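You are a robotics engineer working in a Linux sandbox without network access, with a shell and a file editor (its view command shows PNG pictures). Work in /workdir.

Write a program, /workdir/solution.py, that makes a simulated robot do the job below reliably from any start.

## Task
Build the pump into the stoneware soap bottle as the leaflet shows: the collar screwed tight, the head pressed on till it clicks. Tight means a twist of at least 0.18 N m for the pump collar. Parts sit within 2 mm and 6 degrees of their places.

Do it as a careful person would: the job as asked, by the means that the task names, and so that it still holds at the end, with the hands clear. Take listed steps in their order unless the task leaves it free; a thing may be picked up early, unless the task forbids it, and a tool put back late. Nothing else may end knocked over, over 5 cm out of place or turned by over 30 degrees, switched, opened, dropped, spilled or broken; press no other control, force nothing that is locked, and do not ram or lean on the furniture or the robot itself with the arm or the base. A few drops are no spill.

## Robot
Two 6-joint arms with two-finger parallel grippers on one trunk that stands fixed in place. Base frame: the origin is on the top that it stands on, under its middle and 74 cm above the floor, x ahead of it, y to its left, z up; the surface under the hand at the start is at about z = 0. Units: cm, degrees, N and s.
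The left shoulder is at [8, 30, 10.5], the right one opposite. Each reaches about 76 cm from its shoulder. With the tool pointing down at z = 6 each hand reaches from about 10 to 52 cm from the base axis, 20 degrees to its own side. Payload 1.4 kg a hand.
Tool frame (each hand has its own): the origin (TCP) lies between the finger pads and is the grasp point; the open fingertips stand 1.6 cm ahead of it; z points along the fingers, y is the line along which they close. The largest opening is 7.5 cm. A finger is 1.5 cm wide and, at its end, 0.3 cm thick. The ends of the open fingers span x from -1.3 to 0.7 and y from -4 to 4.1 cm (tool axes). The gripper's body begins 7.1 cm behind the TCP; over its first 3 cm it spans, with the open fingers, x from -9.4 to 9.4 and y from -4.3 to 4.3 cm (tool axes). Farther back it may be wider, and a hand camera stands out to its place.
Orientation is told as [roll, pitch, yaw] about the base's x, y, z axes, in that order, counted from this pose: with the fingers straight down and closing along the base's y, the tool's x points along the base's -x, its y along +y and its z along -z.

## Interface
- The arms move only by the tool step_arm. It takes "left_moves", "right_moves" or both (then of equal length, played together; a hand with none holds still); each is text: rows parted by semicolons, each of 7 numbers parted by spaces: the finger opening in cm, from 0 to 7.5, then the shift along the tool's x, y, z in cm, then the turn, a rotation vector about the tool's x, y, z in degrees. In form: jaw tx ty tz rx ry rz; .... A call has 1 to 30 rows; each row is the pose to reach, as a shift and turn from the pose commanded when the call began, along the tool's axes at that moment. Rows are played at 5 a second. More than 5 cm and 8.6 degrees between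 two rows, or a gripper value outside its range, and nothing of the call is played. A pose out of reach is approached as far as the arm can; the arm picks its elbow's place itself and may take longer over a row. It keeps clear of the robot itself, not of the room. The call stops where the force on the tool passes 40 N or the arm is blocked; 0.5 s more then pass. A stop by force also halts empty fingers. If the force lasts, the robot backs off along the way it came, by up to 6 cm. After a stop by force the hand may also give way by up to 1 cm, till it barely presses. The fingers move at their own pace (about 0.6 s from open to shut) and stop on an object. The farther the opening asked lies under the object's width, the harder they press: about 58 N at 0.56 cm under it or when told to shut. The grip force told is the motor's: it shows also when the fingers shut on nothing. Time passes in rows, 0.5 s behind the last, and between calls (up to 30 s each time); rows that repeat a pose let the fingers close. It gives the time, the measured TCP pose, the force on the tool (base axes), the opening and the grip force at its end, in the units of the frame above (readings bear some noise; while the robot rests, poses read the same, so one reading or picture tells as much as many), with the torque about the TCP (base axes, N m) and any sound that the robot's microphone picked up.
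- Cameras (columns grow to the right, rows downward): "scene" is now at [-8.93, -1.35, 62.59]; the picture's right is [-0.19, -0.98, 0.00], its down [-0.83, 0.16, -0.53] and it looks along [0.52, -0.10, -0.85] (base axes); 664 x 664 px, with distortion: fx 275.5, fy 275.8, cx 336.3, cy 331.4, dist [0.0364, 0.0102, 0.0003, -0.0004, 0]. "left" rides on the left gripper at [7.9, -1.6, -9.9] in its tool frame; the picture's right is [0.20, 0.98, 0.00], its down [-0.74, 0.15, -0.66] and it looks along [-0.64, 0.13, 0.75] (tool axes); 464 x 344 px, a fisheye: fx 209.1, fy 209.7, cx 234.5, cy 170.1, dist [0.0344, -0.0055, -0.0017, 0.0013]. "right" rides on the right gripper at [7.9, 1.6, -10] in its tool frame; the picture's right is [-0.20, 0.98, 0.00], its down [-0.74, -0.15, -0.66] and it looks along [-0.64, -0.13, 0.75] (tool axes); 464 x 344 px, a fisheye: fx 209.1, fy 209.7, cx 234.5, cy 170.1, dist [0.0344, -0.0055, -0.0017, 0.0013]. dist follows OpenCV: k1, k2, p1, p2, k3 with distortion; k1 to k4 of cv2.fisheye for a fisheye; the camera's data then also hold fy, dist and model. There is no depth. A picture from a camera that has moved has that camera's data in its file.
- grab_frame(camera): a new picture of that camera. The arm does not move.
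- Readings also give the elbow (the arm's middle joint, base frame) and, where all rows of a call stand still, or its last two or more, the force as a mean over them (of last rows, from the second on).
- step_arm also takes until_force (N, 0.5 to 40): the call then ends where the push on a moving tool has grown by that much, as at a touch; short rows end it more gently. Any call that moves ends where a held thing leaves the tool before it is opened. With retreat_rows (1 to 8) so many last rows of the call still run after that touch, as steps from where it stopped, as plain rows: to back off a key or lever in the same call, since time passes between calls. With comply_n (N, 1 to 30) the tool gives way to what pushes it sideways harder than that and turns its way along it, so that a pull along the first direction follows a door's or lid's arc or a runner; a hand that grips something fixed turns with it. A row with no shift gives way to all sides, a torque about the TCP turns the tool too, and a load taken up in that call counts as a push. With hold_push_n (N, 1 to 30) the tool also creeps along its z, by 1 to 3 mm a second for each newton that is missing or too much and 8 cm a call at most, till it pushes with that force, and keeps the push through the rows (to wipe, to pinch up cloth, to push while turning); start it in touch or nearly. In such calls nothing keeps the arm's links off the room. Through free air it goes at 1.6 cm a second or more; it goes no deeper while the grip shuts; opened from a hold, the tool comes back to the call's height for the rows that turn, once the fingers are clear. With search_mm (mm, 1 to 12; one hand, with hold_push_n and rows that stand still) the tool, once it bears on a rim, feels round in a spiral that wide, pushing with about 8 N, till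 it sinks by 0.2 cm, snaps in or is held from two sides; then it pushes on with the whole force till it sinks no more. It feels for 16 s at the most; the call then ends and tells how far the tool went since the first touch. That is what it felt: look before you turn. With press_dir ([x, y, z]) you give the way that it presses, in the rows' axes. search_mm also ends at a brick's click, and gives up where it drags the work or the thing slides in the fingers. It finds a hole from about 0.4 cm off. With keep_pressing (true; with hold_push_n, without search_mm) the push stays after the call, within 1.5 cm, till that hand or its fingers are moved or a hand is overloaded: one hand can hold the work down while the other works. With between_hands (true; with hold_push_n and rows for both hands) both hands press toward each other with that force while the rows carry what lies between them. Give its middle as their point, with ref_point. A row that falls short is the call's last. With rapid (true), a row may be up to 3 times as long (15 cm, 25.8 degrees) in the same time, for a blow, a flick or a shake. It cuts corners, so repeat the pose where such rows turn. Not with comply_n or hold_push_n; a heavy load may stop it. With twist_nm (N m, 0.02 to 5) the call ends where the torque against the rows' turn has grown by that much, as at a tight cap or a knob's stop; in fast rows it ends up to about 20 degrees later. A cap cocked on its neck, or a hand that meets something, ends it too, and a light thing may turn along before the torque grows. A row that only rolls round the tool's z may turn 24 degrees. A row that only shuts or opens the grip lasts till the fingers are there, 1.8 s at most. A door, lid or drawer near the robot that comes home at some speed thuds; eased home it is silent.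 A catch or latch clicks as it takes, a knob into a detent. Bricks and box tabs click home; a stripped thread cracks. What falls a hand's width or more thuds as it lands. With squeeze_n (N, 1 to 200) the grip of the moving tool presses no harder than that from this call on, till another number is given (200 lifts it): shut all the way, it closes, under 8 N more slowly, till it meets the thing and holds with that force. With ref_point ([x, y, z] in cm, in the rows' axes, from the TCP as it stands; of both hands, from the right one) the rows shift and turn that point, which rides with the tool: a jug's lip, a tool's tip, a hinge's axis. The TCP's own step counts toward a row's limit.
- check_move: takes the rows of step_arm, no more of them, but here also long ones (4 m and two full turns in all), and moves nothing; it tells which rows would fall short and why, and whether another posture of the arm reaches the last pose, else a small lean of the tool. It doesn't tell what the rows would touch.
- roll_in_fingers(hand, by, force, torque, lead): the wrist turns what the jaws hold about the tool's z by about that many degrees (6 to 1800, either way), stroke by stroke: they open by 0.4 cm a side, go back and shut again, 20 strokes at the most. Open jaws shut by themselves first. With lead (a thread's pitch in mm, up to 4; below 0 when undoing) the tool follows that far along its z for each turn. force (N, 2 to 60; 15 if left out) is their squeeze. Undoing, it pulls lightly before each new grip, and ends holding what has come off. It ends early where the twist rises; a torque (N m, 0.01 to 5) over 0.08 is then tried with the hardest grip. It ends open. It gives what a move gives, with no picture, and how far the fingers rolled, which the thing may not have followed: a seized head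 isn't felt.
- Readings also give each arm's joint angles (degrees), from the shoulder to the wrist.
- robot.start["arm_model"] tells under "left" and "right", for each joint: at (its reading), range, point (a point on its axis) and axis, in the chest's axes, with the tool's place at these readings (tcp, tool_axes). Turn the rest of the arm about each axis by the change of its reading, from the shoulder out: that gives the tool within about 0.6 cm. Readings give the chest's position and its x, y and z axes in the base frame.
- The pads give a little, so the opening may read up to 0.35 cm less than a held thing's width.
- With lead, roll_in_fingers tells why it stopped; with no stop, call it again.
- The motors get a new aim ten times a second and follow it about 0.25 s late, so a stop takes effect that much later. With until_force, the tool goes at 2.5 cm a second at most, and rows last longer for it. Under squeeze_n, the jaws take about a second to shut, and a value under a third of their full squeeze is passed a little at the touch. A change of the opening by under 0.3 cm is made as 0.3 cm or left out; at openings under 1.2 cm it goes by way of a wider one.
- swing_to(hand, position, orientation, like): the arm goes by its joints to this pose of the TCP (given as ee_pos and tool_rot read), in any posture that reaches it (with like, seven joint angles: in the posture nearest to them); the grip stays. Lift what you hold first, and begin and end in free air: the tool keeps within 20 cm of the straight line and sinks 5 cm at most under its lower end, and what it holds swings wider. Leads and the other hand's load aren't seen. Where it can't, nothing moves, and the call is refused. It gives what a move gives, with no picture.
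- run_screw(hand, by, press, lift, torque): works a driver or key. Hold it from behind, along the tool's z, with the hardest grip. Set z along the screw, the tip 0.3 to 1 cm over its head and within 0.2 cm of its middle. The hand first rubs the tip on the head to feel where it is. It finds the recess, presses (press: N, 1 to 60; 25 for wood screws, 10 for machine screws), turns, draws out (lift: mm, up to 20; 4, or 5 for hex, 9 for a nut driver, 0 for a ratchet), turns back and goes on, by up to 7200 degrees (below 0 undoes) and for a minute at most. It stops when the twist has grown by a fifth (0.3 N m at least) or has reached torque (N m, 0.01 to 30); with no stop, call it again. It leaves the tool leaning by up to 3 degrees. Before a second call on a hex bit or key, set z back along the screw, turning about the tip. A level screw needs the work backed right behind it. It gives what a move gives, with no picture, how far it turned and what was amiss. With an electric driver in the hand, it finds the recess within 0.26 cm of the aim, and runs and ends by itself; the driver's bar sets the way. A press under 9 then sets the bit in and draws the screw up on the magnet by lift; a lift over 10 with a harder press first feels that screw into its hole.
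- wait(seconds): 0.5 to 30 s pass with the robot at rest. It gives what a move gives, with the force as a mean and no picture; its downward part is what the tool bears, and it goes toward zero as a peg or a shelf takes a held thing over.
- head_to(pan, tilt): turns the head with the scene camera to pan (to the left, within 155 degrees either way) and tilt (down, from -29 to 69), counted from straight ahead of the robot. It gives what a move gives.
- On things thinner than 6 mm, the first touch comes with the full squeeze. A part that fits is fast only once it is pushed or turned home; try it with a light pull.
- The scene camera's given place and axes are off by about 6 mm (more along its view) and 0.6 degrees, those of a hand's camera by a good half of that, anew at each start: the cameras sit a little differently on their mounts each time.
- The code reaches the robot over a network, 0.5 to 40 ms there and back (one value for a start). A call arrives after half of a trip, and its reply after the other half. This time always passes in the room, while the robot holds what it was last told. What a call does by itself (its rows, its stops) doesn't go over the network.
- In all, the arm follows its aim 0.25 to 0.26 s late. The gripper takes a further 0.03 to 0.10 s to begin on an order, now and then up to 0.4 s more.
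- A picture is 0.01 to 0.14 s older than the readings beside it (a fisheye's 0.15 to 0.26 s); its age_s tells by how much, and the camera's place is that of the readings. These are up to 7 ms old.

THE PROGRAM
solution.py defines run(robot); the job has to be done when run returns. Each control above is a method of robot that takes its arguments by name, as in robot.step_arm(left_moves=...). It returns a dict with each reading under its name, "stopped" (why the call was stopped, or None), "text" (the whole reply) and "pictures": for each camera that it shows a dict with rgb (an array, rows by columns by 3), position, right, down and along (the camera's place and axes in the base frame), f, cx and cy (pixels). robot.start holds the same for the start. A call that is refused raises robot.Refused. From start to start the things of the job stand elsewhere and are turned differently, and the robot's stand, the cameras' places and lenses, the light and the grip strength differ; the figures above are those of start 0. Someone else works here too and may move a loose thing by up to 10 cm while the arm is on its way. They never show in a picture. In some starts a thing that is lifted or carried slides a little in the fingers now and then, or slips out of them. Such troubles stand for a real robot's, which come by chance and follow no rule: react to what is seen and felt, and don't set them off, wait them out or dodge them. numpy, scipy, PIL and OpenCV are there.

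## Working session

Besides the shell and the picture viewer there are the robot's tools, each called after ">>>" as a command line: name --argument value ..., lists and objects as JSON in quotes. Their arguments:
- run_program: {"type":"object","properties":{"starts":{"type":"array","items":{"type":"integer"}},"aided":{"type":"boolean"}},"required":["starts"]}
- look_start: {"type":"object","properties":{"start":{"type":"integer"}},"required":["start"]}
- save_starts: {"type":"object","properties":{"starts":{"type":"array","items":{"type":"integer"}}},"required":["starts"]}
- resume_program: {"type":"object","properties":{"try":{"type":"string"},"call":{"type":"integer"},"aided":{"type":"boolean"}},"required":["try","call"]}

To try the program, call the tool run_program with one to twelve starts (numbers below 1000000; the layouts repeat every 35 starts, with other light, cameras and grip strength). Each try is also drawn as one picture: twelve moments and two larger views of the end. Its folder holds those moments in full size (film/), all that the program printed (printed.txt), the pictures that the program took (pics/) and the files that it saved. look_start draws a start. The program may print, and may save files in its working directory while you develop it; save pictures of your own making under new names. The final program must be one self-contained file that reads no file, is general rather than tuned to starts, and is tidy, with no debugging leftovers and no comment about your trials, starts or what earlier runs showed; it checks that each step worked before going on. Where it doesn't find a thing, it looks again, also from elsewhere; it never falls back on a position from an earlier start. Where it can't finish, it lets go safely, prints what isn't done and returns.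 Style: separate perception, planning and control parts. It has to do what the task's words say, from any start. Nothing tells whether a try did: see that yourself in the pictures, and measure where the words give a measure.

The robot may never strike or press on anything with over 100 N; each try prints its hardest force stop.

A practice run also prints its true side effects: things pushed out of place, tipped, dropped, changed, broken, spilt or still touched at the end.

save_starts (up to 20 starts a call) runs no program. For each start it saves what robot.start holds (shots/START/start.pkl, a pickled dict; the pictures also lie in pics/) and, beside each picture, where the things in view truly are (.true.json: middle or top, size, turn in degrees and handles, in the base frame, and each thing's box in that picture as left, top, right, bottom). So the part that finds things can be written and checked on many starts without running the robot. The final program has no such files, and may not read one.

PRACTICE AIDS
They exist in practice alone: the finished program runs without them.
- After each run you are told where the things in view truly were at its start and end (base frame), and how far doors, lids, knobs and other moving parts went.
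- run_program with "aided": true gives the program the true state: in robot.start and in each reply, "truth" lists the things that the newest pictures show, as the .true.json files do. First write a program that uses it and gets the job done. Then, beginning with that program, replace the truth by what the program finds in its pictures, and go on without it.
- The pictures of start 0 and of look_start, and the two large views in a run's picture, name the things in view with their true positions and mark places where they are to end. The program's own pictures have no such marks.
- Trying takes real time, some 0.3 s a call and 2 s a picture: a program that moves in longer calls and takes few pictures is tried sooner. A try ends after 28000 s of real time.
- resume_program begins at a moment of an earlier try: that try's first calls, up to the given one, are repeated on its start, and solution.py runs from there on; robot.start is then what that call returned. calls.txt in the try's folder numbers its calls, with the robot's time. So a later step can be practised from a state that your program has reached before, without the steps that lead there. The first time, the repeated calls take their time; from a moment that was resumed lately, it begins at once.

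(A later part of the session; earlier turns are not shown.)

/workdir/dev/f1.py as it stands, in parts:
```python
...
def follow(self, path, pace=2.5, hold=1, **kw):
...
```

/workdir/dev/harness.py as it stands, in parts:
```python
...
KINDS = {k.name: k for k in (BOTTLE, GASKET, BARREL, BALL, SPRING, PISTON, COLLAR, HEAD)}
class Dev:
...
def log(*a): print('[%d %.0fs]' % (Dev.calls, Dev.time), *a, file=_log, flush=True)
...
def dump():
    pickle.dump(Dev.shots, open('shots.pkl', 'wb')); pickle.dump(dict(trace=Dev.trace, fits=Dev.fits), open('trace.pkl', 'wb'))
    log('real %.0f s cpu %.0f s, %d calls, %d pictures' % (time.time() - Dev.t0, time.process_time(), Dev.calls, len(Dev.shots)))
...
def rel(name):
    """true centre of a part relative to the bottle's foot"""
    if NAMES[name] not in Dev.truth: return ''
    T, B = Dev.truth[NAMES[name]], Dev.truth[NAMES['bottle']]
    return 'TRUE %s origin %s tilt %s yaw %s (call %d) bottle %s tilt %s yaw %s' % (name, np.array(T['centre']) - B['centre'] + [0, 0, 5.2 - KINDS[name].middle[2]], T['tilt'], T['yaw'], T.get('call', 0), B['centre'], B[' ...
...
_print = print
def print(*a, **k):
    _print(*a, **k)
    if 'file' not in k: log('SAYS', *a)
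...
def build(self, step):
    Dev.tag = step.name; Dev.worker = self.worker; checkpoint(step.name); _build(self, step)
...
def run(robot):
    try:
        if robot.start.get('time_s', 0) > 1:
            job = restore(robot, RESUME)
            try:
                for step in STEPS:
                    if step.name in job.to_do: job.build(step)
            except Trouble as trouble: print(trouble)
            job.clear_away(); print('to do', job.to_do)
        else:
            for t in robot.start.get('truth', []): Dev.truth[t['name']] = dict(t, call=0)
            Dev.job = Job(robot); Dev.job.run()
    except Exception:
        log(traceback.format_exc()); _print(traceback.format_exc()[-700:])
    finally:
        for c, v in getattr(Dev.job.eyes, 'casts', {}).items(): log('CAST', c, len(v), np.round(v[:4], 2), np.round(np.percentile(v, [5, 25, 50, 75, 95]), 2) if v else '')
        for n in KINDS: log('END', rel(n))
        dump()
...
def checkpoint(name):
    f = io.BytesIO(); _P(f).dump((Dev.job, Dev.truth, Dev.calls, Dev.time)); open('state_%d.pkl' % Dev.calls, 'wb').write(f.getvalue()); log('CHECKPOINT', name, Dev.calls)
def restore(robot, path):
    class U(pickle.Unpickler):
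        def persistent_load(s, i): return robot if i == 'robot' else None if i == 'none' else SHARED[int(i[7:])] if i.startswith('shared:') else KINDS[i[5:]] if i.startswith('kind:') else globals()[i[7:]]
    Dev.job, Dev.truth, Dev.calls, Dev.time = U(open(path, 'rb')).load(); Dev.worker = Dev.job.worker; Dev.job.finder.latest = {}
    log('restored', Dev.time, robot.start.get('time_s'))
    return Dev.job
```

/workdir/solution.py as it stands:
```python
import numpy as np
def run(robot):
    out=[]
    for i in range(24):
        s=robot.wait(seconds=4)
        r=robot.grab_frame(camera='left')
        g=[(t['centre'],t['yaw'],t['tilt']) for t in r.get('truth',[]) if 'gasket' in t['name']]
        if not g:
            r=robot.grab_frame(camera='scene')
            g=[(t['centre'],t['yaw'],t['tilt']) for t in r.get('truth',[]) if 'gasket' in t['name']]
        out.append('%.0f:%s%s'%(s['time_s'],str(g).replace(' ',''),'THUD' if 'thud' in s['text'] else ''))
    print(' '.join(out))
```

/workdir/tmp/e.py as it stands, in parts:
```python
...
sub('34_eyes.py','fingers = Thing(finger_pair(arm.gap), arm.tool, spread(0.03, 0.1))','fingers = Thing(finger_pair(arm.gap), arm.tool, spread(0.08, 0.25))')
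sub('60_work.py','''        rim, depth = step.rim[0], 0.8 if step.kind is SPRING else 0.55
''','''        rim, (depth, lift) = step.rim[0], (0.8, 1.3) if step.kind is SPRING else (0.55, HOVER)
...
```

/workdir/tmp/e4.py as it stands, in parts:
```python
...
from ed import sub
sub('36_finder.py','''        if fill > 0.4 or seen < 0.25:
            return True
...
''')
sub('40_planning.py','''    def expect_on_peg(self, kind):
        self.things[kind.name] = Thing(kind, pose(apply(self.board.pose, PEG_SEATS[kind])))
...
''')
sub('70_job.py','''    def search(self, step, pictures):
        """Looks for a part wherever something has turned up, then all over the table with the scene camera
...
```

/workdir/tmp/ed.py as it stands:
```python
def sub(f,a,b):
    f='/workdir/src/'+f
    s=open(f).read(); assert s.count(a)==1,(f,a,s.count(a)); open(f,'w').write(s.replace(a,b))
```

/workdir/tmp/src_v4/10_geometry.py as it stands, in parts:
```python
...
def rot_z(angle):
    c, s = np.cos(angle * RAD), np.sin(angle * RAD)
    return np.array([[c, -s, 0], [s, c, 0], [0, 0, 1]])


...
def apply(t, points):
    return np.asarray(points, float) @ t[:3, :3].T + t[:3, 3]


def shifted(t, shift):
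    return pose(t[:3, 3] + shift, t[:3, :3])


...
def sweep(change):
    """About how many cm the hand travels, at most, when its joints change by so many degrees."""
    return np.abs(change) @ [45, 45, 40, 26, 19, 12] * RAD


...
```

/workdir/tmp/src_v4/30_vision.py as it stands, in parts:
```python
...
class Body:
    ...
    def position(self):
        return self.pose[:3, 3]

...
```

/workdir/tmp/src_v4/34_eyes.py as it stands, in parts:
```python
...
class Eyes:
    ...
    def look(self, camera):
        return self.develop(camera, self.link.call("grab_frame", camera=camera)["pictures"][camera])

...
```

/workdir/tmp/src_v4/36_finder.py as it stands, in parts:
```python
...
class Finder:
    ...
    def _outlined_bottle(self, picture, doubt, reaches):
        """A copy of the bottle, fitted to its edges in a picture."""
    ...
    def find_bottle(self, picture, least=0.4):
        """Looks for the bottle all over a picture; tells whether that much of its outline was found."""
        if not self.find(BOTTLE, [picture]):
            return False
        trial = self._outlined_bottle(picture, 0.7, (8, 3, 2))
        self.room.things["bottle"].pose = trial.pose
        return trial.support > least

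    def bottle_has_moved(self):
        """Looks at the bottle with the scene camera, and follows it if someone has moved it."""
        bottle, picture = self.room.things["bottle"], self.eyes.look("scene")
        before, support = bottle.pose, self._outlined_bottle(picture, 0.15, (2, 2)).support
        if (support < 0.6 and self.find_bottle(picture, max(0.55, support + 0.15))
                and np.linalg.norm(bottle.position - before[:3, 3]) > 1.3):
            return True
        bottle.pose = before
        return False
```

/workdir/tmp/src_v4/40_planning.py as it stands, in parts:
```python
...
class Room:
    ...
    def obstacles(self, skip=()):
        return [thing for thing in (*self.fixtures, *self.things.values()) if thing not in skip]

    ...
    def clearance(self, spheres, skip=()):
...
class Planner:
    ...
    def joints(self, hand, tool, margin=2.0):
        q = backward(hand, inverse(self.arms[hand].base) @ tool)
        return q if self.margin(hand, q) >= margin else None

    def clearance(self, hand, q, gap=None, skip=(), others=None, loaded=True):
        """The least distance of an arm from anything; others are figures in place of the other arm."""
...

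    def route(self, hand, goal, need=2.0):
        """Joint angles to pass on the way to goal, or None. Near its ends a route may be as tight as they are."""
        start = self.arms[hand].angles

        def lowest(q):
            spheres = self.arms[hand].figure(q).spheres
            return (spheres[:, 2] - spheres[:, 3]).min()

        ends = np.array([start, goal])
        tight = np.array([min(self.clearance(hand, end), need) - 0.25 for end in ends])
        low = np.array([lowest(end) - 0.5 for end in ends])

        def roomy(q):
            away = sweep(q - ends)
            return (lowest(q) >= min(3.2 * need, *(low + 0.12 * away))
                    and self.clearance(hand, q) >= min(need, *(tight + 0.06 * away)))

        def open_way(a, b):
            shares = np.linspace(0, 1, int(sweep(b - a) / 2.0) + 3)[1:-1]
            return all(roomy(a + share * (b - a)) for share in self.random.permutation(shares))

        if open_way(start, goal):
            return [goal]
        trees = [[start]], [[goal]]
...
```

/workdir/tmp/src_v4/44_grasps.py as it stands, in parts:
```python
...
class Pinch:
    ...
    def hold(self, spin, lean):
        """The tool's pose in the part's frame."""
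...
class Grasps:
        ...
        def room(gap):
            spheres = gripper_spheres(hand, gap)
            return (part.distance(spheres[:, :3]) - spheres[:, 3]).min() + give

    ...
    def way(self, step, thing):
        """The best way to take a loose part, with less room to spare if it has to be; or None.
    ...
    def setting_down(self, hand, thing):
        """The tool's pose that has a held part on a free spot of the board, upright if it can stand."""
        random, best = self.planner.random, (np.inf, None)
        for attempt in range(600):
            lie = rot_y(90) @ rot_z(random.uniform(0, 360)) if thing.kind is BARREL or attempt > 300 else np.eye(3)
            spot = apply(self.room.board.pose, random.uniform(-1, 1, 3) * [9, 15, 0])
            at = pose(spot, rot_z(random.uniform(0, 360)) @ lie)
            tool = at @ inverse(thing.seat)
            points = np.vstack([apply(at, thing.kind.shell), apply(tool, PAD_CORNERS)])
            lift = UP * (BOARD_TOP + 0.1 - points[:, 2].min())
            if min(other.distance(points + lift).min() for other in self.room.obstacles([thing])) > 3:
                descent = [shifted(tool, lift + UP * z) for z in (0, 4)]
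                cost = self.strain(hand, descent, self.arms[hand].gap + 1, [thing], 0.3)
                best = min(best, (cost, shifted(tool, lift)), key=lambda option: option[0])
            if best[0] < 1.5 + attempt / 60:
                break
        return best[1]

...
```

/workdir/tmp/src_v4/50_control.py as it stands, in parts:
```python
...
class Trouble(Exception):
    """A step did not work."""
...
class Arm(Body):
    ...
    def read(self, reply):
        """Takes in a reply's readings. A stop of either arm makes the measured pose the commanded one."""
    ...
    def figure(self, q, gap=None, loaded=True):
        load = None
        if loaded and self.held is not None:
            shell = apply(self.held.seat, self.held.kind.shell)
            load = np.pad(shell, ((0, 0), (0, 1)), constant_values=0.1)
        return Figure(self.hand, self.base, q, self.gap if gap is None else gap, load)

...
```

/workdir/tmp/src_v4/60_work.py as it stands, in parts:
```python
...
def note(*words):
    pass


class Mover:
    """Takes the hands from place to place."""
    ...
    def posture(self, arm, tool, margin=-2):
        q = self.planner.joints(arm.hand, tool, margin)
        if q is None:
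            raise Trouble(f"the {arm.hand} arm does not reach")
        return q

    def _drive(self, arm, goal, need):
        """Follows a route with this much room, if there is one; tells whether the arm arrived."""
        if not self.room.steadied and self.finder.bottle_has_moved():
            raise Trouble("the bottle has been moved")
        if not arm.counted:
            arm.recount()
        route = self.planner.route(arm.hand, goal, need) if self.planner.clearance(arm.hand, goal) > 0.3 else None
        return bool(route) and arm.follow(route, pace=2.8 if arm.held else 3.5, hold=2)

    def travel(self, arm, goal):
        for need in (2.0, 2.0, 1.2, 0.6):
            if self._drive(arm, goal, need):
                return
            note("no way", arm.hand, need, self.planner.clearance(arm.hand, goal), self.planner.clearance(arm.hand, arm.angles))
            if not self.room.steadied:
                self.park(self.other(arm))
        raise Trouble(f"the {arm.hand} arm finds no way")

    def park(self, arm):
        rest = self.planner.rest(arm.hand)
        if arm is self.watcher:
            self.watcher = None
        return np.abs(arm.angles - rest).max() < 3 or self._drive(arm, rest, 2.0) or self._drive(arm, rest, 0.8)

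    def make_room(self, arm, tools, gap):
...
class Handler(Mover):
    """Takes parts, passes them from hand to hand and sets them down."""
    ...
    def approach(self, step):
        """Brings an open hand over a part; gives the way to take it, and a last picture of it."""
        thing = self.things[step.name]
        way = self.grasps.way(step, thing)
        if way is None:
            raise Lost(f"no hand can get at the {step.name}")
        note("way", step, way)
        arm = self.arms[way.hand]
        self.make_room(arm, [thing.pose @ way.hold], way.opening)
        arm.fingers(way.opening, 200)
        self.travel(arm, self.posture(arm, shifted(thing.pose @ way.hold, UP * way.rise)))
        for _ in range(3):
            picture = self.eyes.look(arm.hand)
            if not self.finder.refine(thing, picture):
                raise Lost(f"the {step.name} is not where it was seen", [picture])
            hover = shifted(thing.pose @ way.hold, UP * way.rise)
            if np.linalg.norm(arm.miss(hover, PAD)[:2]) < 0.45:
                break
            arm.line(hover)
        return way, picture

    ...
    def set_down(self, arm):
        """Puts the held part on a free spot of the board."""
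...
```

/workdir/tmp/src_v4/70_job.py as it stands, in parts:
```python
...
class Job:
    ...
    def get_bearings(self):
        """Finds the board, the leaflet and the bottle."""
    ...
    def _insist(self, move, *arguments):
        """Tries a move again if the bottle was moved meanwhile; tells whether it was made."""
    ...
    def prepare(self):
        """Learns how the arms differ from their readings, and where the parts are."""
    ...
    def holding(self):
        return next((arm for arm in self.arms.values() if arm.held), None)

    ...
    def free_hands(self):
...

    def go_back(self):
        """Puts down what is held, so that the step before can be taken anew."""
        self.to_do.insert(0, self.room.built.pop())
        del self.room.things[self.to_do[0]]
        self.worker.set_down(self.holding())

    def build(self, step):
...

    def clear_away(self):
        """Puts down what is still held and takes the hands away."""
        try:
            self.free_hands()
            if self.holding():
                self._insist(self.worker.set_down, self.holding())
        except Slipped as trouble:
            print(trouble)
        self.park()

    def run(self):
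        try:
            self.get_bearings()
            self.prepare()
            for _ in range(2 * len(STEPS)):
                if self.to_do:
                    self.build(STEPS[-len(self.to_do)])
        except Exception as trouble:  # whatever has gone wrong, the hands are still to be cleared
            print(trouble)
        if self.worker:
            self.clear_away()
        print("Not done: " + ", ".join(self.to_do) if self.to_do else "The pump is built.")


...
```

```bash
cd /workdir && sed -n 1,266p src/50_control.py; grep -n "def strain" -A22 src/44_grasps.py
```

```text
# ======================================================================================
# CONTROL 1: moving soft arms with sticky joints to where they are wanted
# ======================================================================================

PUSH = np.array([0, 0, -1.0, 0, 0, 0])  # a wrench of one newton downwards


class Trouble(Exception):
    """A step did not work."""


class Slipped(Trouble):
    """A held part has left an arm's fingers."""

    def __init__(self, arm):
        super().__init__(f"the {arm.release().kind.name} has slipped out of the fingers")
        self.arm = arm


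class Missed(Trouble):
    """The fingers have not got hold of a thing."""


class BottleLost(Trouble):
    """The bottle is not where it was thought to be."""


class Undone(Trouble):
    """The part that was built in last has left its place."""


class Lost(Trouble):
    """A part is not where it was thought to be, as some pictures show."""

    def __init__(self, message, pictures=()):
        super().__init__(message)
        self.pictures = list(pictures)


def excess(error):
    """How far a weighed error of the tool goes beyond its tolerances (1 is just within): across, upright, turned."""
    return np.array([np.linalg.norm(error[:2]), abs(error[2]), np.linalg.norm(error[3:])])


class Arm(Body):
    """One arm. It keeps count of the pose commanded, since the robot's rows are relative to it."""

    FRICTION = np.array([0.35, 0.3, 0.4, 0.6, 0.65, 0.62])  # degrees by which an unloaded joint trails
    LOAD_FRICTION = 0.14  # the share of a joint's torque that is lost as well
    JERK = np.array([0.11, 0.14, 0.16, 0.14, 0.15, 0.17])  # scatter of a small step, degrees

    def __init__(self, link, hand, start):
        self.link, self.hand = link, hand
        self.calibration = Calibration(hand, self._joints_in(start))
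        self.drag = np.zeros((2, 6))  # learnt: how much more each joint trails, forwards and backwards
        self.command, self.jaw = None, 7.5
        self.held, self.pinch, self.truing = None, None, np.eye(4)
        self.read(start)

    def _joints_in(self, reply):
        """The joint angles of a reply, refined by the TCP's place, which is told more finely."""
        side = SIDE[self.hand]
        q = (np.delete(reply[self.hand + "_joint angles"], 2) - [0, 0, 90, 0, 90, 0]) * [-side, 1, 1, 1, side, -side]
        points, axes, tool = chain(self.hand, q)
        rates = twists_about(axes, points, tool[:3, 3])[:3]
        miss = reply[self.hand + "_ee_pos"] - tool[:3, 3]
        return q + rates.T @ np.linalg.solve(rates @ rates.T + 0.05 * np.eye(3), miss)

    def read(self, reply):
        """Takes in a reply's readings. A stop of either arm makes the measured pose the commanded one."""
        self.reading = self._joints_in(reply)
        self.gap = reply[self.hand + "_finger_gap"]
        self.force = np.array(reply[self.hand + "_contact_force"])
        self.moment = np.array(reply[self.hand + "_moment"])
        if self.command is None or reply.get("stopped"):
            self.command, self.counted = self.reading, False
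        self.update()

    def update(self):
        self.lag = self.command - self.reading
        self.base = self.truing @ self.calibration.base
        self.angles = self.reading + self.calibration.errors(self.reading, self.lag)
        self.standing = self.figure(self.angles)
        self.tool = self.seat = self.standing.tool

    def true_to(self, tool=None):
        """Takes the tool to be where a picture has just shown it; with None, forgets that."""
        self.truing = np.eye(4) if tool is None else tool @ inverse(self.tool) @ self.truing
        self.update()

    def figure(self, q, gap=None, loaded=True):
        load = None
        if loaded and self.held is not None:
            shell = apply(self.held.seat, self.held.kind.shell)
            load = np.pad(shell, ((0, 0), (0, 1)), constant_values=0.1)
        return Figure(self.hand, self.base, q, self.gap if gap is None else gap, load)

    def recount(self):
        """In free air: gives the arm an absolute command, so that the count is right again."""
        reading, tool = self.reading, forward(self.hand, self.reading)
        turn = Rotation.from_matrix(tool[:3, :3] @ TOOL_DOWN).as_euler("xyz", degrees=True)
        reply = self.link.call("swing_to", hand=self.hand, position=tool[:3, 3].tolist(), orientation=turn.tolist())
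        if reply and not reply["stopped"]:
            self.command, self.counted = reading, True
            self.update()

    def play(self, commands, **options):
        """Plays joint commands as rows; tells whether all of them were played."""
        rows = []
        for command in commands:
            last = rows[-1] if rows else self.command
            step = difference(forward(self.hand, command), forward(self.hand, last))
            count = int(max(np.linalg.norm(step[:3]) / 3.6, np.linalg.norm(step[3:]) / 7.2)) + 1
            rows += list(np.linspace(last, command, count + 1)[1:])
        for first in range(0, len(rows), 30):
            back = inverse(forward(self.hand, self.command))
            steps = [back @ forward(self.hand, row) for row in rows[first:first + 30]]
            text = ";".join(" ".join(f"{v:.4f}" for v in (self.jaw, *t[:3, 3], *rotvec(t))) for t in steps)
            before, lag, self.command = self.command, self.lag, rows[first:first + 30][-1]
            reply = self.link.call("step_arm", **{self.hand + "_moves": text}, **options)
            if reply is None:
                self.command = before
                self.update()
                return False
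            fell_short = "out of reach" in reply["text"] and not reply["stopped"]
            if fell_short:
                self.command, self.counted = self.reading + lag, False
                self.update()
            for arm in self.link.arms.values():
                arm.check_grip(reply["stopped"] or "")
            if fell_short or reply["stopped"]:
                return False
        return True

    def check_grip(self, stop):
        if self.held and (self.gap < max(0.07, self.pinch.width - 0.7) or "left the tool" in stop):
            raise Slipped(self)

    @property
    def feels_empty(self):
        """Whether the fingers have shut as far as they were told to. Rubber may still be between them."""
        return self.gap < self.jaw + 0.07

    def hold(self, thing, pinch):
        thing.ride(self)
        self.held, self.pinch = thing, pinch

    def release(self):
        thing, self.held = self.held, None
        thing.ride(None)
        return thing

    def trail(self, angles, way):
        """By how many degrees the joints trail their command when they turn these ways (+1, 0, -1)."""
        load = np.abs(weight_torques(self.hand, angles)) * self.LOAD_FRICTION / STIFFNESS
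        return way * (self.FRICTION + load + np.where(way > 0, *self.drag))

    def _learn(self, way, start):
        """After a free move: joints that followed show their friction, those that stuck a lower bound of it."""
        extra = way * (self.lag - self.trail(self.angles, way))
        followed = way * (self.reading - start) > 0.12
        change = np.where(followed, 0.25 * np.clip(extra, -0.4, 0.4), 0.3 * np.clip(extra, 0, 0.4))
        self.drag = np.clip(self.drag + change * np.array([way > 0, way < 0]), -0.3, 0.9)

    def _command_for(self, angles, lag):
        reading = angles - self.calibration.errors(angles - self.calibration.values[12:18], lag)
        return np.clip(reading + lag, JOINT_LOW, JOINT_HIGH)

    def effort(self, angles, wrench):
        """How far the commands must lead for the tool to exert this force (N) and torque (N m)."""
        points, axes, tool = chain(self.hand, angles)
        return twists_about(axes, points, tool[:3, 3]).T @ (wrench / np.repeat([100 * RAD, 1], 3)) / STIFFNESS

    def follow(self, path, pace=2.5, hold=1, wrench=None, **options):
        """Moves through joint angles, pace cm a row, each joint led by as much as it trails."""
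        commands, last, lag, start = [], self.angles, self.lag, self.reading
        for angles in path:
            count = int(sweep(angles - last) / 1.75 / pace) + 1
            for point in np.linspace(last, angles, count + 1)[1:]:
                low, high = self.trail(point, -np.ones(6)), self.trail(point, np.ones(6))
                lag = np.clip(lag + 8 * (angles - last) / count, low, high)
                commands.append(self._command_for(point, lag + (0 if wrench is None else self.effort(point, wrench))))
            last = angles
        done = self.play(commands + commands[-1:] * hold, **options)
        if done and wrench is None:
            self._learn((np.abs(self.reading - start) > 2) * (1 * (lag == high) - (lag == low)), start)
        return done

    def press(self, wrench, rows=3):
        """Builds up a force on what the tool touches, without moving."""
        lead = self.effort(self.angles, wrench)
        return self.play([self.command + lead * min(1, (k + 1) / rows) for k in range(rows + 1)])

    def relax(self):
        """Takes the force off."""
        return self.play([self.command - self.lag * share for share in (0.35, 0.7, 1, 1)])

    def line(self, target, pace=0.8, **options):
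        """Moves the tool along a straight line."""
        start, back = self.tool, inverse(self.base)
        way = difference(target, start)
        count = int(max(np.linalg.norm(way[:3]) / 0.5, np.linalg.norm(way[3:]) / 4) / max(1, pace / 0.5)) + 1
        path = [backward(self.hand, back @ moved(start, way * k / count)) for k in range(1, count + 1)]
        return all(q is not None for q in path) and self.follow(path, pace=max(pace, 1.5), **options)

    def rates(self, point):
        """How a point of the tool moves, and the tool turns, for one degree of each joint."""
        points, axes, _ = chain(self.hand, self.angles)
        return twists_about(axes @ self.base[:3, :3].T, apply(self.base, points), point)

    def shift(self, step, run_up=0.0, free=True):
        """Turns some joints by step and lets the others rest. A stuck joint can't make a very
        small step, so it may first go back by run_up."""
        way, start = np.sign(step), self.reading
        resting = np.clip(self.lag, -0.3 * self.FRICTION, 0.3 * self.FRICTION)
        lag = np.where(way == 0, resting, self.trail(self.angles, way))
        goal = self._command_for(self.angles + step, lag)
        short = np.abs(step) < run_up
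        back = goal - short * (step + way * run_up + self.trail(self.angles, way) - self.trail(self.angles, -way))
        done = self.play([back, back, goal, goal, goal][2 * np.array_equal(back, goal):])
        if done and free:
            self._learn(way * ~short, start)
        return done

    def dip(self, depth):
        """Lowers the tool by the shoulder alone: its arc is nearly upright, and adds no scatter sideways."""
        return self.shift(np.eye(6)[1] * depth / -self.rates(self.position)[2, 1], free=depth < 0)

    def nudge(self, twist, point, gauge):
        """One small step that moves a point of the tool by twist. Every joint that breaks loose
        adds scatter, so it uses the set of joints that is expected to leave the least error."""
        rates, wanted = gauge @ self.rates(point), gauge @ twist
        scatter = self.JERK ** 2 * (rates ** 2).sum(0) + 0.02
        best = np.inf, None
        for choice in range(1, 64):
            used = choice >> np.arange(6) & 1
            part = rates * used
            step = np.linalg.solve(part.T @ part + 0.05 * np.eye(6), part.T @ wanted)
            cost = ((part @ step - wanted) ** 2).sum() + scatter @ used + 0.05 * step @ step
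            if cost < best[0]:
                best = cost, step
        return self.shift(best[1], run_up=0.3)

    def gauge(self, across, upright, turn):
        """Weighs an error of the tool against these tolerances; across is taken across the shoulder's arc."""
        arc = self.rates(self.position)[:3, 1]
        return block_diag(np.vstack([np.c_[np.eye(2), -arc[:2] / arc[2]] / across, UP / upright]), np.eye(3) / turn)

    def miss(self, target, point):
        """The twist that takes a point (in the tool's frame) to where target has it."""
        return np.r_[apply(target, point) - apply(self.tool, point), difference(target, self.tool)[3:]]

    def settle(self, target, point, gauge, tries=8):
        """Nudges the tool till it is at target as gauge counts."""
        for _ in range(tries):
            twist = self.miss(target, point)
            errors = excess(gauge @ twist)
            turn_first = np.repeat([1, 4 if errors[2] > 1 else 1], 3)[:, None]
            if errors.max() < 1 or not self.nudge(twist, apply(self.tool, point), gauge * turn_first):
                break

    def fingers(self, opening, squeeze=None, rows=2):
        self.jaw = float(np.clip(opening, 0, 7.5))
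        return self.play([self.command] * rows, **({} if squeeze is None else {"squeeze_n": squeeze}))
81:    def strain(self, hand, tools, gap, skip=(), need=0.35):
82-        """How awkward the worst of these poses is; infinite if one can't be taken."""
83-        postures = [self.planner.joints(hand, tool, 3) for tool in tools]
84-        if any(q is None for q in postures):
85-            return np.inf
86-        worst = 0
87-        for q in postures:
88-            room = self.planner.clearance(hand, q, gap, skip, others=(), loaded=False)
89-            if room < need:
90-                return np.inf
91-            worst = max(worst, max(0, 12 - self.planner.margin(hand, q)) / 6 + max(0, -42 - q[2]) / 8
92-                        + 4 * max(0, need + 0.35 - room) + self.planner.crowding(hand, q))
93-        return worst
94-
95-    @staticmethod
96-    def fits(hand, kind, pinch, hold):
97-        """Whether the fingers can shut on a part without meeting it anywhere else."""
98-        part, give = Thing(kind, inverse(hold)), 0.22 * bool(pinch.aside)
99-
100-        def room(gap):
101-            spheres = gripper_spheres(hand, gap)
102-            return (part.distance(spheres[:, :3]) - spheres[:, 3]).min() + give
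103-
```

```bash
cd /workdir && python3 - <<'E'
import sys; sys.path.insert(0,'tmp')
from ed import sub
sub('36_finder.py', '''    def bottle_has_moved(self):
        """Looks at the bottle with the scene camera, and follows it if someone has moved it."""
        bottle, picture = self.room.things["bottle"], self.eyes.look("scene")
        before, support = bottle.pose, self._outlined_bottle(picture, 0.15, (2, 2)).support
        if (support < 0.6 and self.find_bottle(picture, max(0.55, support + 0.15))
                and np.linalg.norm(bottle.position - before[:3, 3]) > 1.3):
            return True
        bottle.pose = before
        return False
''', '''    def bottle_has_moved(self, cameras):
        """Looks with one camera after the other till one shows the bottle, and follows the bottle if someone
        has moved it. Tells whether that was so; None if no camera shows it."""
        bottle = self.room.things["bottle"]
        before = bottle.pose
        for picture in map(self.eyes.look, cameras):
            support = self._outlined_bottle(picture, 0.15, (2, 2)).support
            seen = support > 0.6 or self.find_bottle(picture, max(0.55, support + 0.15))
            note("bottle check", picture.camera, support, seen, np.linalg.norm(bottle.position - before[:3, 3]))
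            if seen and np.linalg.norm(bottle.position - before[:3, 3]) > 1.3:
                return True
            bottle.pose = before
            if seen:
                return False
        return None
''')
sub('40_planning.py', '''    def route(self, hand, goal, need=2.0):
        """Joint angles to pass on the way to goal, or None. Near its ends a route may be as tight as they are."""
        start = self.arms[hand].angles

        def lowest(q):
            spheres = self.arms[hand].figure(q).spheres
            return (spheres[:, 2] - spheres[:, 3]).min()

        ends = np.array([start, goal])
        tight = np.array([min(self.clearance(hand, end), need) - 0.25 for end in ends])
        low = np.array([lowest(end) - 0.5 for end in ends])

        def roomy(q):
            away = sweep(q - ends)
            return (lowest(q) >= min(3.2 * need, *(low + 0.12 * away))
''', '''    def lowest(self, hand, q):
        spheres = self.arms[hand].figure(q).spheres
        return (spheres[:, 2] - spheres[:, 3]).min()

    def ascent(self, hand):
        """Postures that lift a hand straight up, as far as there is room, till it would pass over the bottle."""
        arm, built, postures = self.arms[hand], map(self.room.things.get, self.room.built), []
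        top = max(apply(thing.pose, thing.kind.shell)[:, 2].max() for thing in built)
        need = min(1, self.clearance(hand, arm.angles) - 0.3)
        for lift in np.arange(1, top + 3 - self.lowest(hand, arm.angles)):
            q = self.joints(hand, shifted(arm.tool, UP * lift), -2)
            if q is None or self.clearance(hand, q) < need:
                break
            postures.append(q)
        return postures

    def route(self, hand, goal, need=2.0):
        """Joint angles to pass on the way to goal, or None. Near its ends a route may be as tight as they are."""
        start = self.arms[hand].angles
        ends = np.array([start, goal])
        tight = np.array([min(self.clearance(hand, end), need) - 0.25 for end in ends])
        low = np.array([self.lowest(hand, end) - 0.5 for end in ends])

        def roomy(q):
            away = sweep(q - ends)
            return (self.lowest(hand, q) >= min(3.2 * need, *(low + 0.12 * away))
''')
sub('60_work.py', '''    def _drive(self, arm, goal, need):
        """Follows a route with this much room, if there is one; tells whether the arm arrived."""
        if not self.room.steadied and self.finder.bottle_has_moved():
            raise Trouble("the bottle has been moved")
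        if not arm.counted:
''', '''    def sees_bottle(self, arm):
        """Whether a camera shows that the bottle still stands where it did."""
        has_moved = self.finder.bottle_has_moved(["scene", arm.hand, OTHER[arm.hand]])
        if has_moved:
            raise Trouble("the bottle has been moved")
        return has_moved is not None

    def mind_bottle(self, arm):
        """Before an arm sets off: tells whether the bottle's place is sure. If the bottle is hidden,
        the hand rises to where it can't knock it over, and looks again."""
        if self.room.steadied or self.sees_bottle(arm):
            return True
        ascent = self.planner.ascent(arm.hand)
        note("ASCENT", arm.hand, len(ascent))
        return bool(ascent) and arm.follow(ascent) and self.sees_bottle(arm)

    def _drive(self, arm, goal, need):
        """Follows a route with this much room, if there is one; tells whether the arm arrived."""
        if not arm.counted:
''')
sub('60_work.py', '''    def travel(self, arm, goal):
        for need in''', '''    def travel(self, arm, goal):
        if not self.mind_bottle(arm):
            self.park(arm)
            self.sees_bottle(arm)
        for need in''')
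sub('60_work.py', '''        return np.abs(arm.angles - rest).max() < 3 or self._drive(arm, rest, 2.0) or self._drive(arm, rest, 0.8)
''', '''        if np.abs(arm.angles - rest).max() >= 3:
            self.mind_bottle(arm)
            if not self._drive(arm, rest, 2.0):
                self._drive(arm, rest, 0.8)
''')
sub('60_work.py', '''        self.travel(arm, self.posture(arm, shifted(thing.pose @ way.hold, UP * way.rise)))
        for _ in range(3):
''', '''        over = self.posture(arm, shifted(thing.pose @ way.hold, UP * way.rise))
        self.travel(arm, over)
        if not self.sees_bottle(arm):
            self.travel(arm, over)
        for _ in range(3):
''')
sub('70_job.py', '''            self.finder.bottle_has_moved()
''', '''            self.finder.bottle_has_moved(["scene"])
''')
sub('70_job.py', '''    def go_back(self):
        """Puts down what is held, so that the step before can be taken anew."""
        self.to_do.insert(0, self.room.built.pop())
        del self.room.things[self.to_do[0]]
        self.worker.set_down(self.holding())
''', '''    def put_down(self):
        """Gets the hands clear and puts down what is held."""
        try:
            self.free_hands()
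            if self.holding():
                self._insist(self.worker.set_down, self.holding())
        except Slipped as trouble:
            print(trouble)

    def go_back(self):
        """Makes ready to take the step before anew."""
        self.to_do.insert(0, self.room.built.pop())
        del self.room.things[self.to_do[0]]
        self.put_down()
        if self.holding():
            raise Trouble("the hand can't be freed")
''')
sub('70_job.py', '''    def clear_away(self):
        """Puts down what is still held and takes the hands away."""
        try:
            self.free_hands()
            if self.holding():
                self._insist(self.worker.set_down, self.holding())
        except Slipped as trouble:
            print(trouble)
        self.park()

''', '')
sub('70_job.py', '''            self.clear_away()
''', '''            self.put_down()
            self.park()
''')
sub('44_grasps.py', '''        for attempt in range(600):
            lie =''', '''        for attempt in range(3000):
            lie =''')
sub('44_grasps.py', '''self.room.obstacles([thing])) > 3:
''', '''self.room.obstacles([thing])) > 3 - attempt / 2000:
''')
E
sed -i 's/job.clear_away();/job.put_down(); job.park();/' dev/harness.py; grep -n "clear_away" dev/*.py tmp/p3.py; grep -n "\.park(" src/*.py | grep -v "^\S*\s*self\.\(worker\.\)\?park("; cat src/*.py | grep -v "note(" | awk 'length>120'; cat dev/build.sh; head -30 dev/f1.py
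```

```text
dev/x5.py:23:    self.clear_away()
dev/x6.py:41:    self.clear_away()
#!/bin/sh
cd /workdir && cat src/*.py "$@" > solution.py && python3 -m py_compile solution.py

# practice only: drops each listed part once on its way to the bottle
DROPS = {'gasket': 0.9, 'barrel': 0.3, 'ball': 0.8, 'spring': 0.3}
_rng = np.random.default_rng(int(time.time() * 1000) % 100000 + os.getpid())
_todo = {n for n, p in DROPS.items() if _rng.uniform() < p}
_follow = Arm.follow
def follow(self, path, pace=2.5, hold=1, **kw):
    if self.held is not None and self.held.kind.name in _todo and pace == 2.8:
        name = self.held.kind.name; _todo.discard(name)
        share = _rng.uniform(0.02, 0.8); mid = self.angles + share * (path[0] - self.angles)
        _follow(self, [mid], pace, 0)
        self.jaw = self.pinch.width + 1; part = self.release()
        self.play([self.command] * 3)
        log('DROPPED', name, part.position); self.jaw = 0.0 if name != 'gasket' else 2.62; self.play([self.command] * 3)
        self.held = part; raise Slipped(self)
    return _follow(self, path, pace, hold, **kw)
Arm.follow = follow
del STEPS[4:]
Fitter.on_stem = lambda self, thing: False
```

```bash
cd /workdir && cat > tmp/p5.py <<'E'

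def run(robot):
    try:
        if robot.start['time_s'] < 1:
            for t in robot.start.get('truth', []): Dev.truth[t['name']] = dict(t, call=0)
            job = Dev.job = Job(robot); job.get_bearings(); job.prepare(); checkpoint('gasket'); return
        import glob
        job = restore(robot, glob.glob('/workdir/runs/072_start3033/state_*.pkl')[0])
        for arm in job.arms.values():
            arm.command = None; arm.read(robot.start); arm.jaw = min(arm.gap, 7.5)
        log('believed', job.room.things['bottle'].position)
        if robot.start['left_finger_gap'] < 3.5:
            arm, step = job.arms['left'], STEPS[0]; pinch = step.pinches[int(arm.gap > 1)]; arm.jaw = pinch.jaw
            g = job.room.things['gasket']; g.pose = shifted(g.pose, UP * 4.3); arm.hold(g, pinch)
        job.build(STEPS[0])
    except Exception:
        log(traceback.format_exc()); _print(traceback.format_exc()[-700:])
    finally:
        for n in KINDS: log('END', rel(n))
        dump()
E
sh dev/build.sh dev/harness.py tmp/p5.py
```

```text
(no output)
```

>>> run_program --starts '[3033]' --aided true

```text
start 3033: the program ran to its end; ended at 63 s after 40 calls; force stops 0; side effects: none; picture: runs/072_start3033/film.png
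truly, at the start (base frame, cm): stoneware bottle middle [40.8, 10.2, 6.4], turned 60.0 degrees; neck gasket middle [27.8, 11.4, 2.3], turned -90.0 degrees; pump barrel middle [44.4, -6.5, 2.2], turned 28.0 degrees; valve ball middle [27.3, -4.1, 2.9], turned -90.0 degrees; pump spring middle [19.7, 15.5, 2.3], turned -170.0 degrees; pump piston middle [28.9, 0.0, 3.0], turned -118.0 degrees; pump collar middle [42.2, -19.1, 1.9], turned 4.0 degrees; pump head middle [33.6, -14.0, 2.3], turned 92.0 degrees; blue work board middle [33.3, 3.9, 2.4], turned -90.0 degrees; soap pump leaflet middle [62.9, 6.8, 13.3], turned -87.0 degrees; salts carton middle [54.5, 65.5, 1.0], turned -175.0 degrees
truly, at the end (base frame, cm): stoneware bottle middle [40.8, 10.2, 6.4], turned 60.0 degrees; neck gasket middle [27.8, 11.4, 2.3], turned -90.0 degrees; pump barrel middle [44.4, -6.5, 2.2], turned 28.0 degrees; valve ball middle [27.3, -4.1, 2.9], turned -90.0 degrees; pump spring middle [19.7, 15.5, 2.3], turned -170.0 degrees; pump piston middle [28.9, 0.0, 3.0], turned -118.0 degrees; pump collar middle [42.2, -19.1, 1.9], turned 4.0 degrees; pump head middle [33.6, -14.0, 2.3], turned 92.0 degrees; blue work board middle [33.3, 3.9, 2.4], turned -90.0 degrees; soap pump leaflet middle [62.9, 6.8, 13.3], turned -87.0 degrees; boat funnel middle [9.5, 68.5, 2.2], turned -90.0 degrees
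```

>>> resume_program --try "066_start3033" --call 48 --aided true

```text
start 3033: the program ran to its end; ended at 121 s after 34 calls; force stops 0; side effects: none; picture: runs/073_start3033/film.png
truly, at the start (base frame, cm): stoneware bottle middle [40.8, 10.2, 6.4], turned 60.0 degrees; neck gasket middle [27.8, 11.4, 2.3], turned -90.0 degrees; pump barrel middle [44.4, -6.5, 2.2], turned 28.0 degrees; valve ball middle [27.3, -4.1, 2.9], turned -90.0 degrees; pump spring middle [19.7, 15.5, 2.3], turned -170.0 degrees; pump piston middle [28.9, 0.0, 3.0], turned -118.0 degrees; pump collar middle [42.2, -19.1, 1.9], turned 4.0 degrees; pump head middle [33.6, -14.0, 2.3], turned 92.0 degrees; blue work board middle [33.3, 3.9, 2.4], turned -90.0 degrees; soap pump leaflet middle [62.9, 6.8, 13.3], turned -87.0 degrees; salts carton middle [54.5, 65.5, 1.0], turned -175.0 degrees
truly, at the end (base frame, cm): stoneware bottle middle [34.0, 7.2, 6.4], turned 85.0 degrees; neck gasket middle [34.0, 7.2, 11.8], turned -134.0 degrees; pump barrel middle [44.4, -6.5, 2.2], turned 28.0 degrees; valve ball middle [27.3, -4.1, 2.9], turned -90.0 degrees; pump spring middle [19.7, 15.5, 2.3], turned -170.0 degrees; pump piston middle [28.9, 0.0, 3.0], turned -118.0 degrees; pump collar middle [42.2, -19.1, 1.9], turned 4.0 degrees; pump head middle [33.6, -14.0, 2.3], turned 92.0 degrees; blue work board middle [33.3, 3.9, 2.4], turned -90.0 degrees; soap pump leaflet middle [62.9, 6.8, 13.3], turned -87.0 degrees
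the bottle has been moved
```

```bash
cd /workdir && d=$(ls -d runs/073*); grep -v "measured\|fill" $d/log.txt | cut -c1-200 | head -40
```

```text
[40 62s] restored 62.5 84.5
[40 62s] believed [41.86 10.98  1.2 ]
[40 62s] CHECKPOINT gasket 40
[42 86s] handover 2.18 [37.22 -7.79 18.23]
[43 86s] found bottle fit 0.45 at [34.97  8.23  1.  ] t0 err [-0.3  0.4 -0.2]
[43 86s] bottle check scene 0.0 True 7.56
[43 86s] SAYS the bottle has been moved
[46 90s] found bottle fit 0.46 at [35.02  8.    1.  ] t0 err [-0.25  0.17 -0.2 ]
[46 90s] bottle check scene 0.0 False 0.04
[47 90s] found bottle fit 0.67 at [ 20.52 -14.28   1.  ] t0 err [-14.75 -22.11  -0.2 ]
[47 90s] bottle check left 0.0 False 27.62
[48 90s] bottle check right 0.78 True 0.0
[51 96s] bottle check scene 0.8 True 0.0
[57 108s] bottle check scene 0.79 True 0.0
[65 113s] gate gasket off [ 0.06  0.16 -0.08] turn [ 0.06  0.56 -0.  ] gap 2.94 TRUE gasket origin [ 0.1   0.2  11.66] tilt 1 yaw -134.0 (call 65) bottle [34.0, 7.2, 6.4] tilt 0 yaw 85.0
[69 116s] gate gasket off [ 0.02  0.02 -0.02] turn [ 0.48 -0.01  0.  ] gap 2.94 TRUE gasket origin [ 0.    0.   10.77] tilt 2 yaw -134.0 (call 69) bottle [34.0, 7.2, 6.4] tilt 0 yaw 85.0
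[74 121s] SEAT gasket [ 0.04 -0.08  1.18] TRUE gasket origin [ 0.    0.   10.46] tilt 0 yaw -134.0 (call 74) bottle [34.0, 7.2, 6.4] tilt 0 yaw 85.0
[74 121s] END TRUE bottle origin [0. 0. 0.] tilt 0 yaw 85.0 (call 74) bottle [34.0, 7.2, 6.4] tilt 0 yaw 85.0
[74 121s] END TRUE gasket origin [ 0.    0.   10.46] tilt 0 yaw -134.0 (call 74) bottle [34.0, 7.2, 6.4] tilt 0 yaw 85.0
[74 121s] END TRUE barrel origin [ 10.4  -13.7   -4.39] tilt 84 yaw 28.0 (call 74) bottle [34.0, 7.2, 6.4] tilt 0 yaw 85.0
[74 121s] END TRUE ball origin [ -6.7 -11.3   1.7] tilt 0 yaw -90.0 (call 74) bottle [34.0, 7.2, 6.4] tilt 0 yaw 85.0
[74 121s] END TRUE spring origin [-14.3   8.3   0. ] tilt 0 yaw -170.0 (call 74) bottle [34.0, 7.2, 6.4] tilt 0 yaw 85.0
[74 121s] END TRUE piston origin [-5.1  -7.2   0.01] tilt 0 yaw -118.0 (call 74) bottle [34.0, 7.2, 6.4] tilt 0 yaw 85.0
[74 121s] END TRUE collar origin [  8.2  -26.3   -0.76] tilt 90 yaw 4.0 (call 74) bottle [34.0, 7.2, 6.4] tilt 0 yaw 85.0
[74 121s] END TRUE head origin [ -0.4 -21.2  -0. ] tilt 0 yaw 92.0 (call 74) bottle [34.0, 7.2, 6.4] tilt 0 yaw 85.0
[74 121s] real 115 s cpu 7 s, 74 calls, 16 pictures
```

```bash
cd /workdir && cat > dev/f4.py <<'E'

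# practice only: shifts the believed bottle now and then, as if the real one had been moved
_rng = np.random.default_rng(int(time.time() * 1000) % 100000 + os.getpid())
def _jog(self, arm, where):
    if Dev.tag in (None, 'survey', 'screw', 'tighten') or _rng.uniform() > 0.25: return
    bottle = self.things['bottle']; before = bottle.pose
    for _ in range(20):
        bottle.pose = shifted(before, rot_z(_rng.uniform(0, 360))[:, 0] * _rng.uniform(4, 10))
        if min(self.planner.clearance(a.hand, a.angles) for a in self.arms.values()) > 0.3:
            log('JOGGED', where, arm.hand, 'z %.0f' % arm.position[2], bottle.position - before[:3, 3]); return
    bottle.pose = before
_travel = Mover.travel
def travel(self, arm, goal):
    _travel(self, arm, goal)
    if traceback.extract_stack()[-2].name == 'approach': _jog(self, arm, 'hover')
Mover.travel = travel
_take = Handler.take
def take(self, step):
    arm = _take(self, step); _jog(self, arm, 'taken'); return arm
Handler.take = take
E
sh dev/build.sh dev/harness.py dev/f4.py
```

```text
(no output)
```

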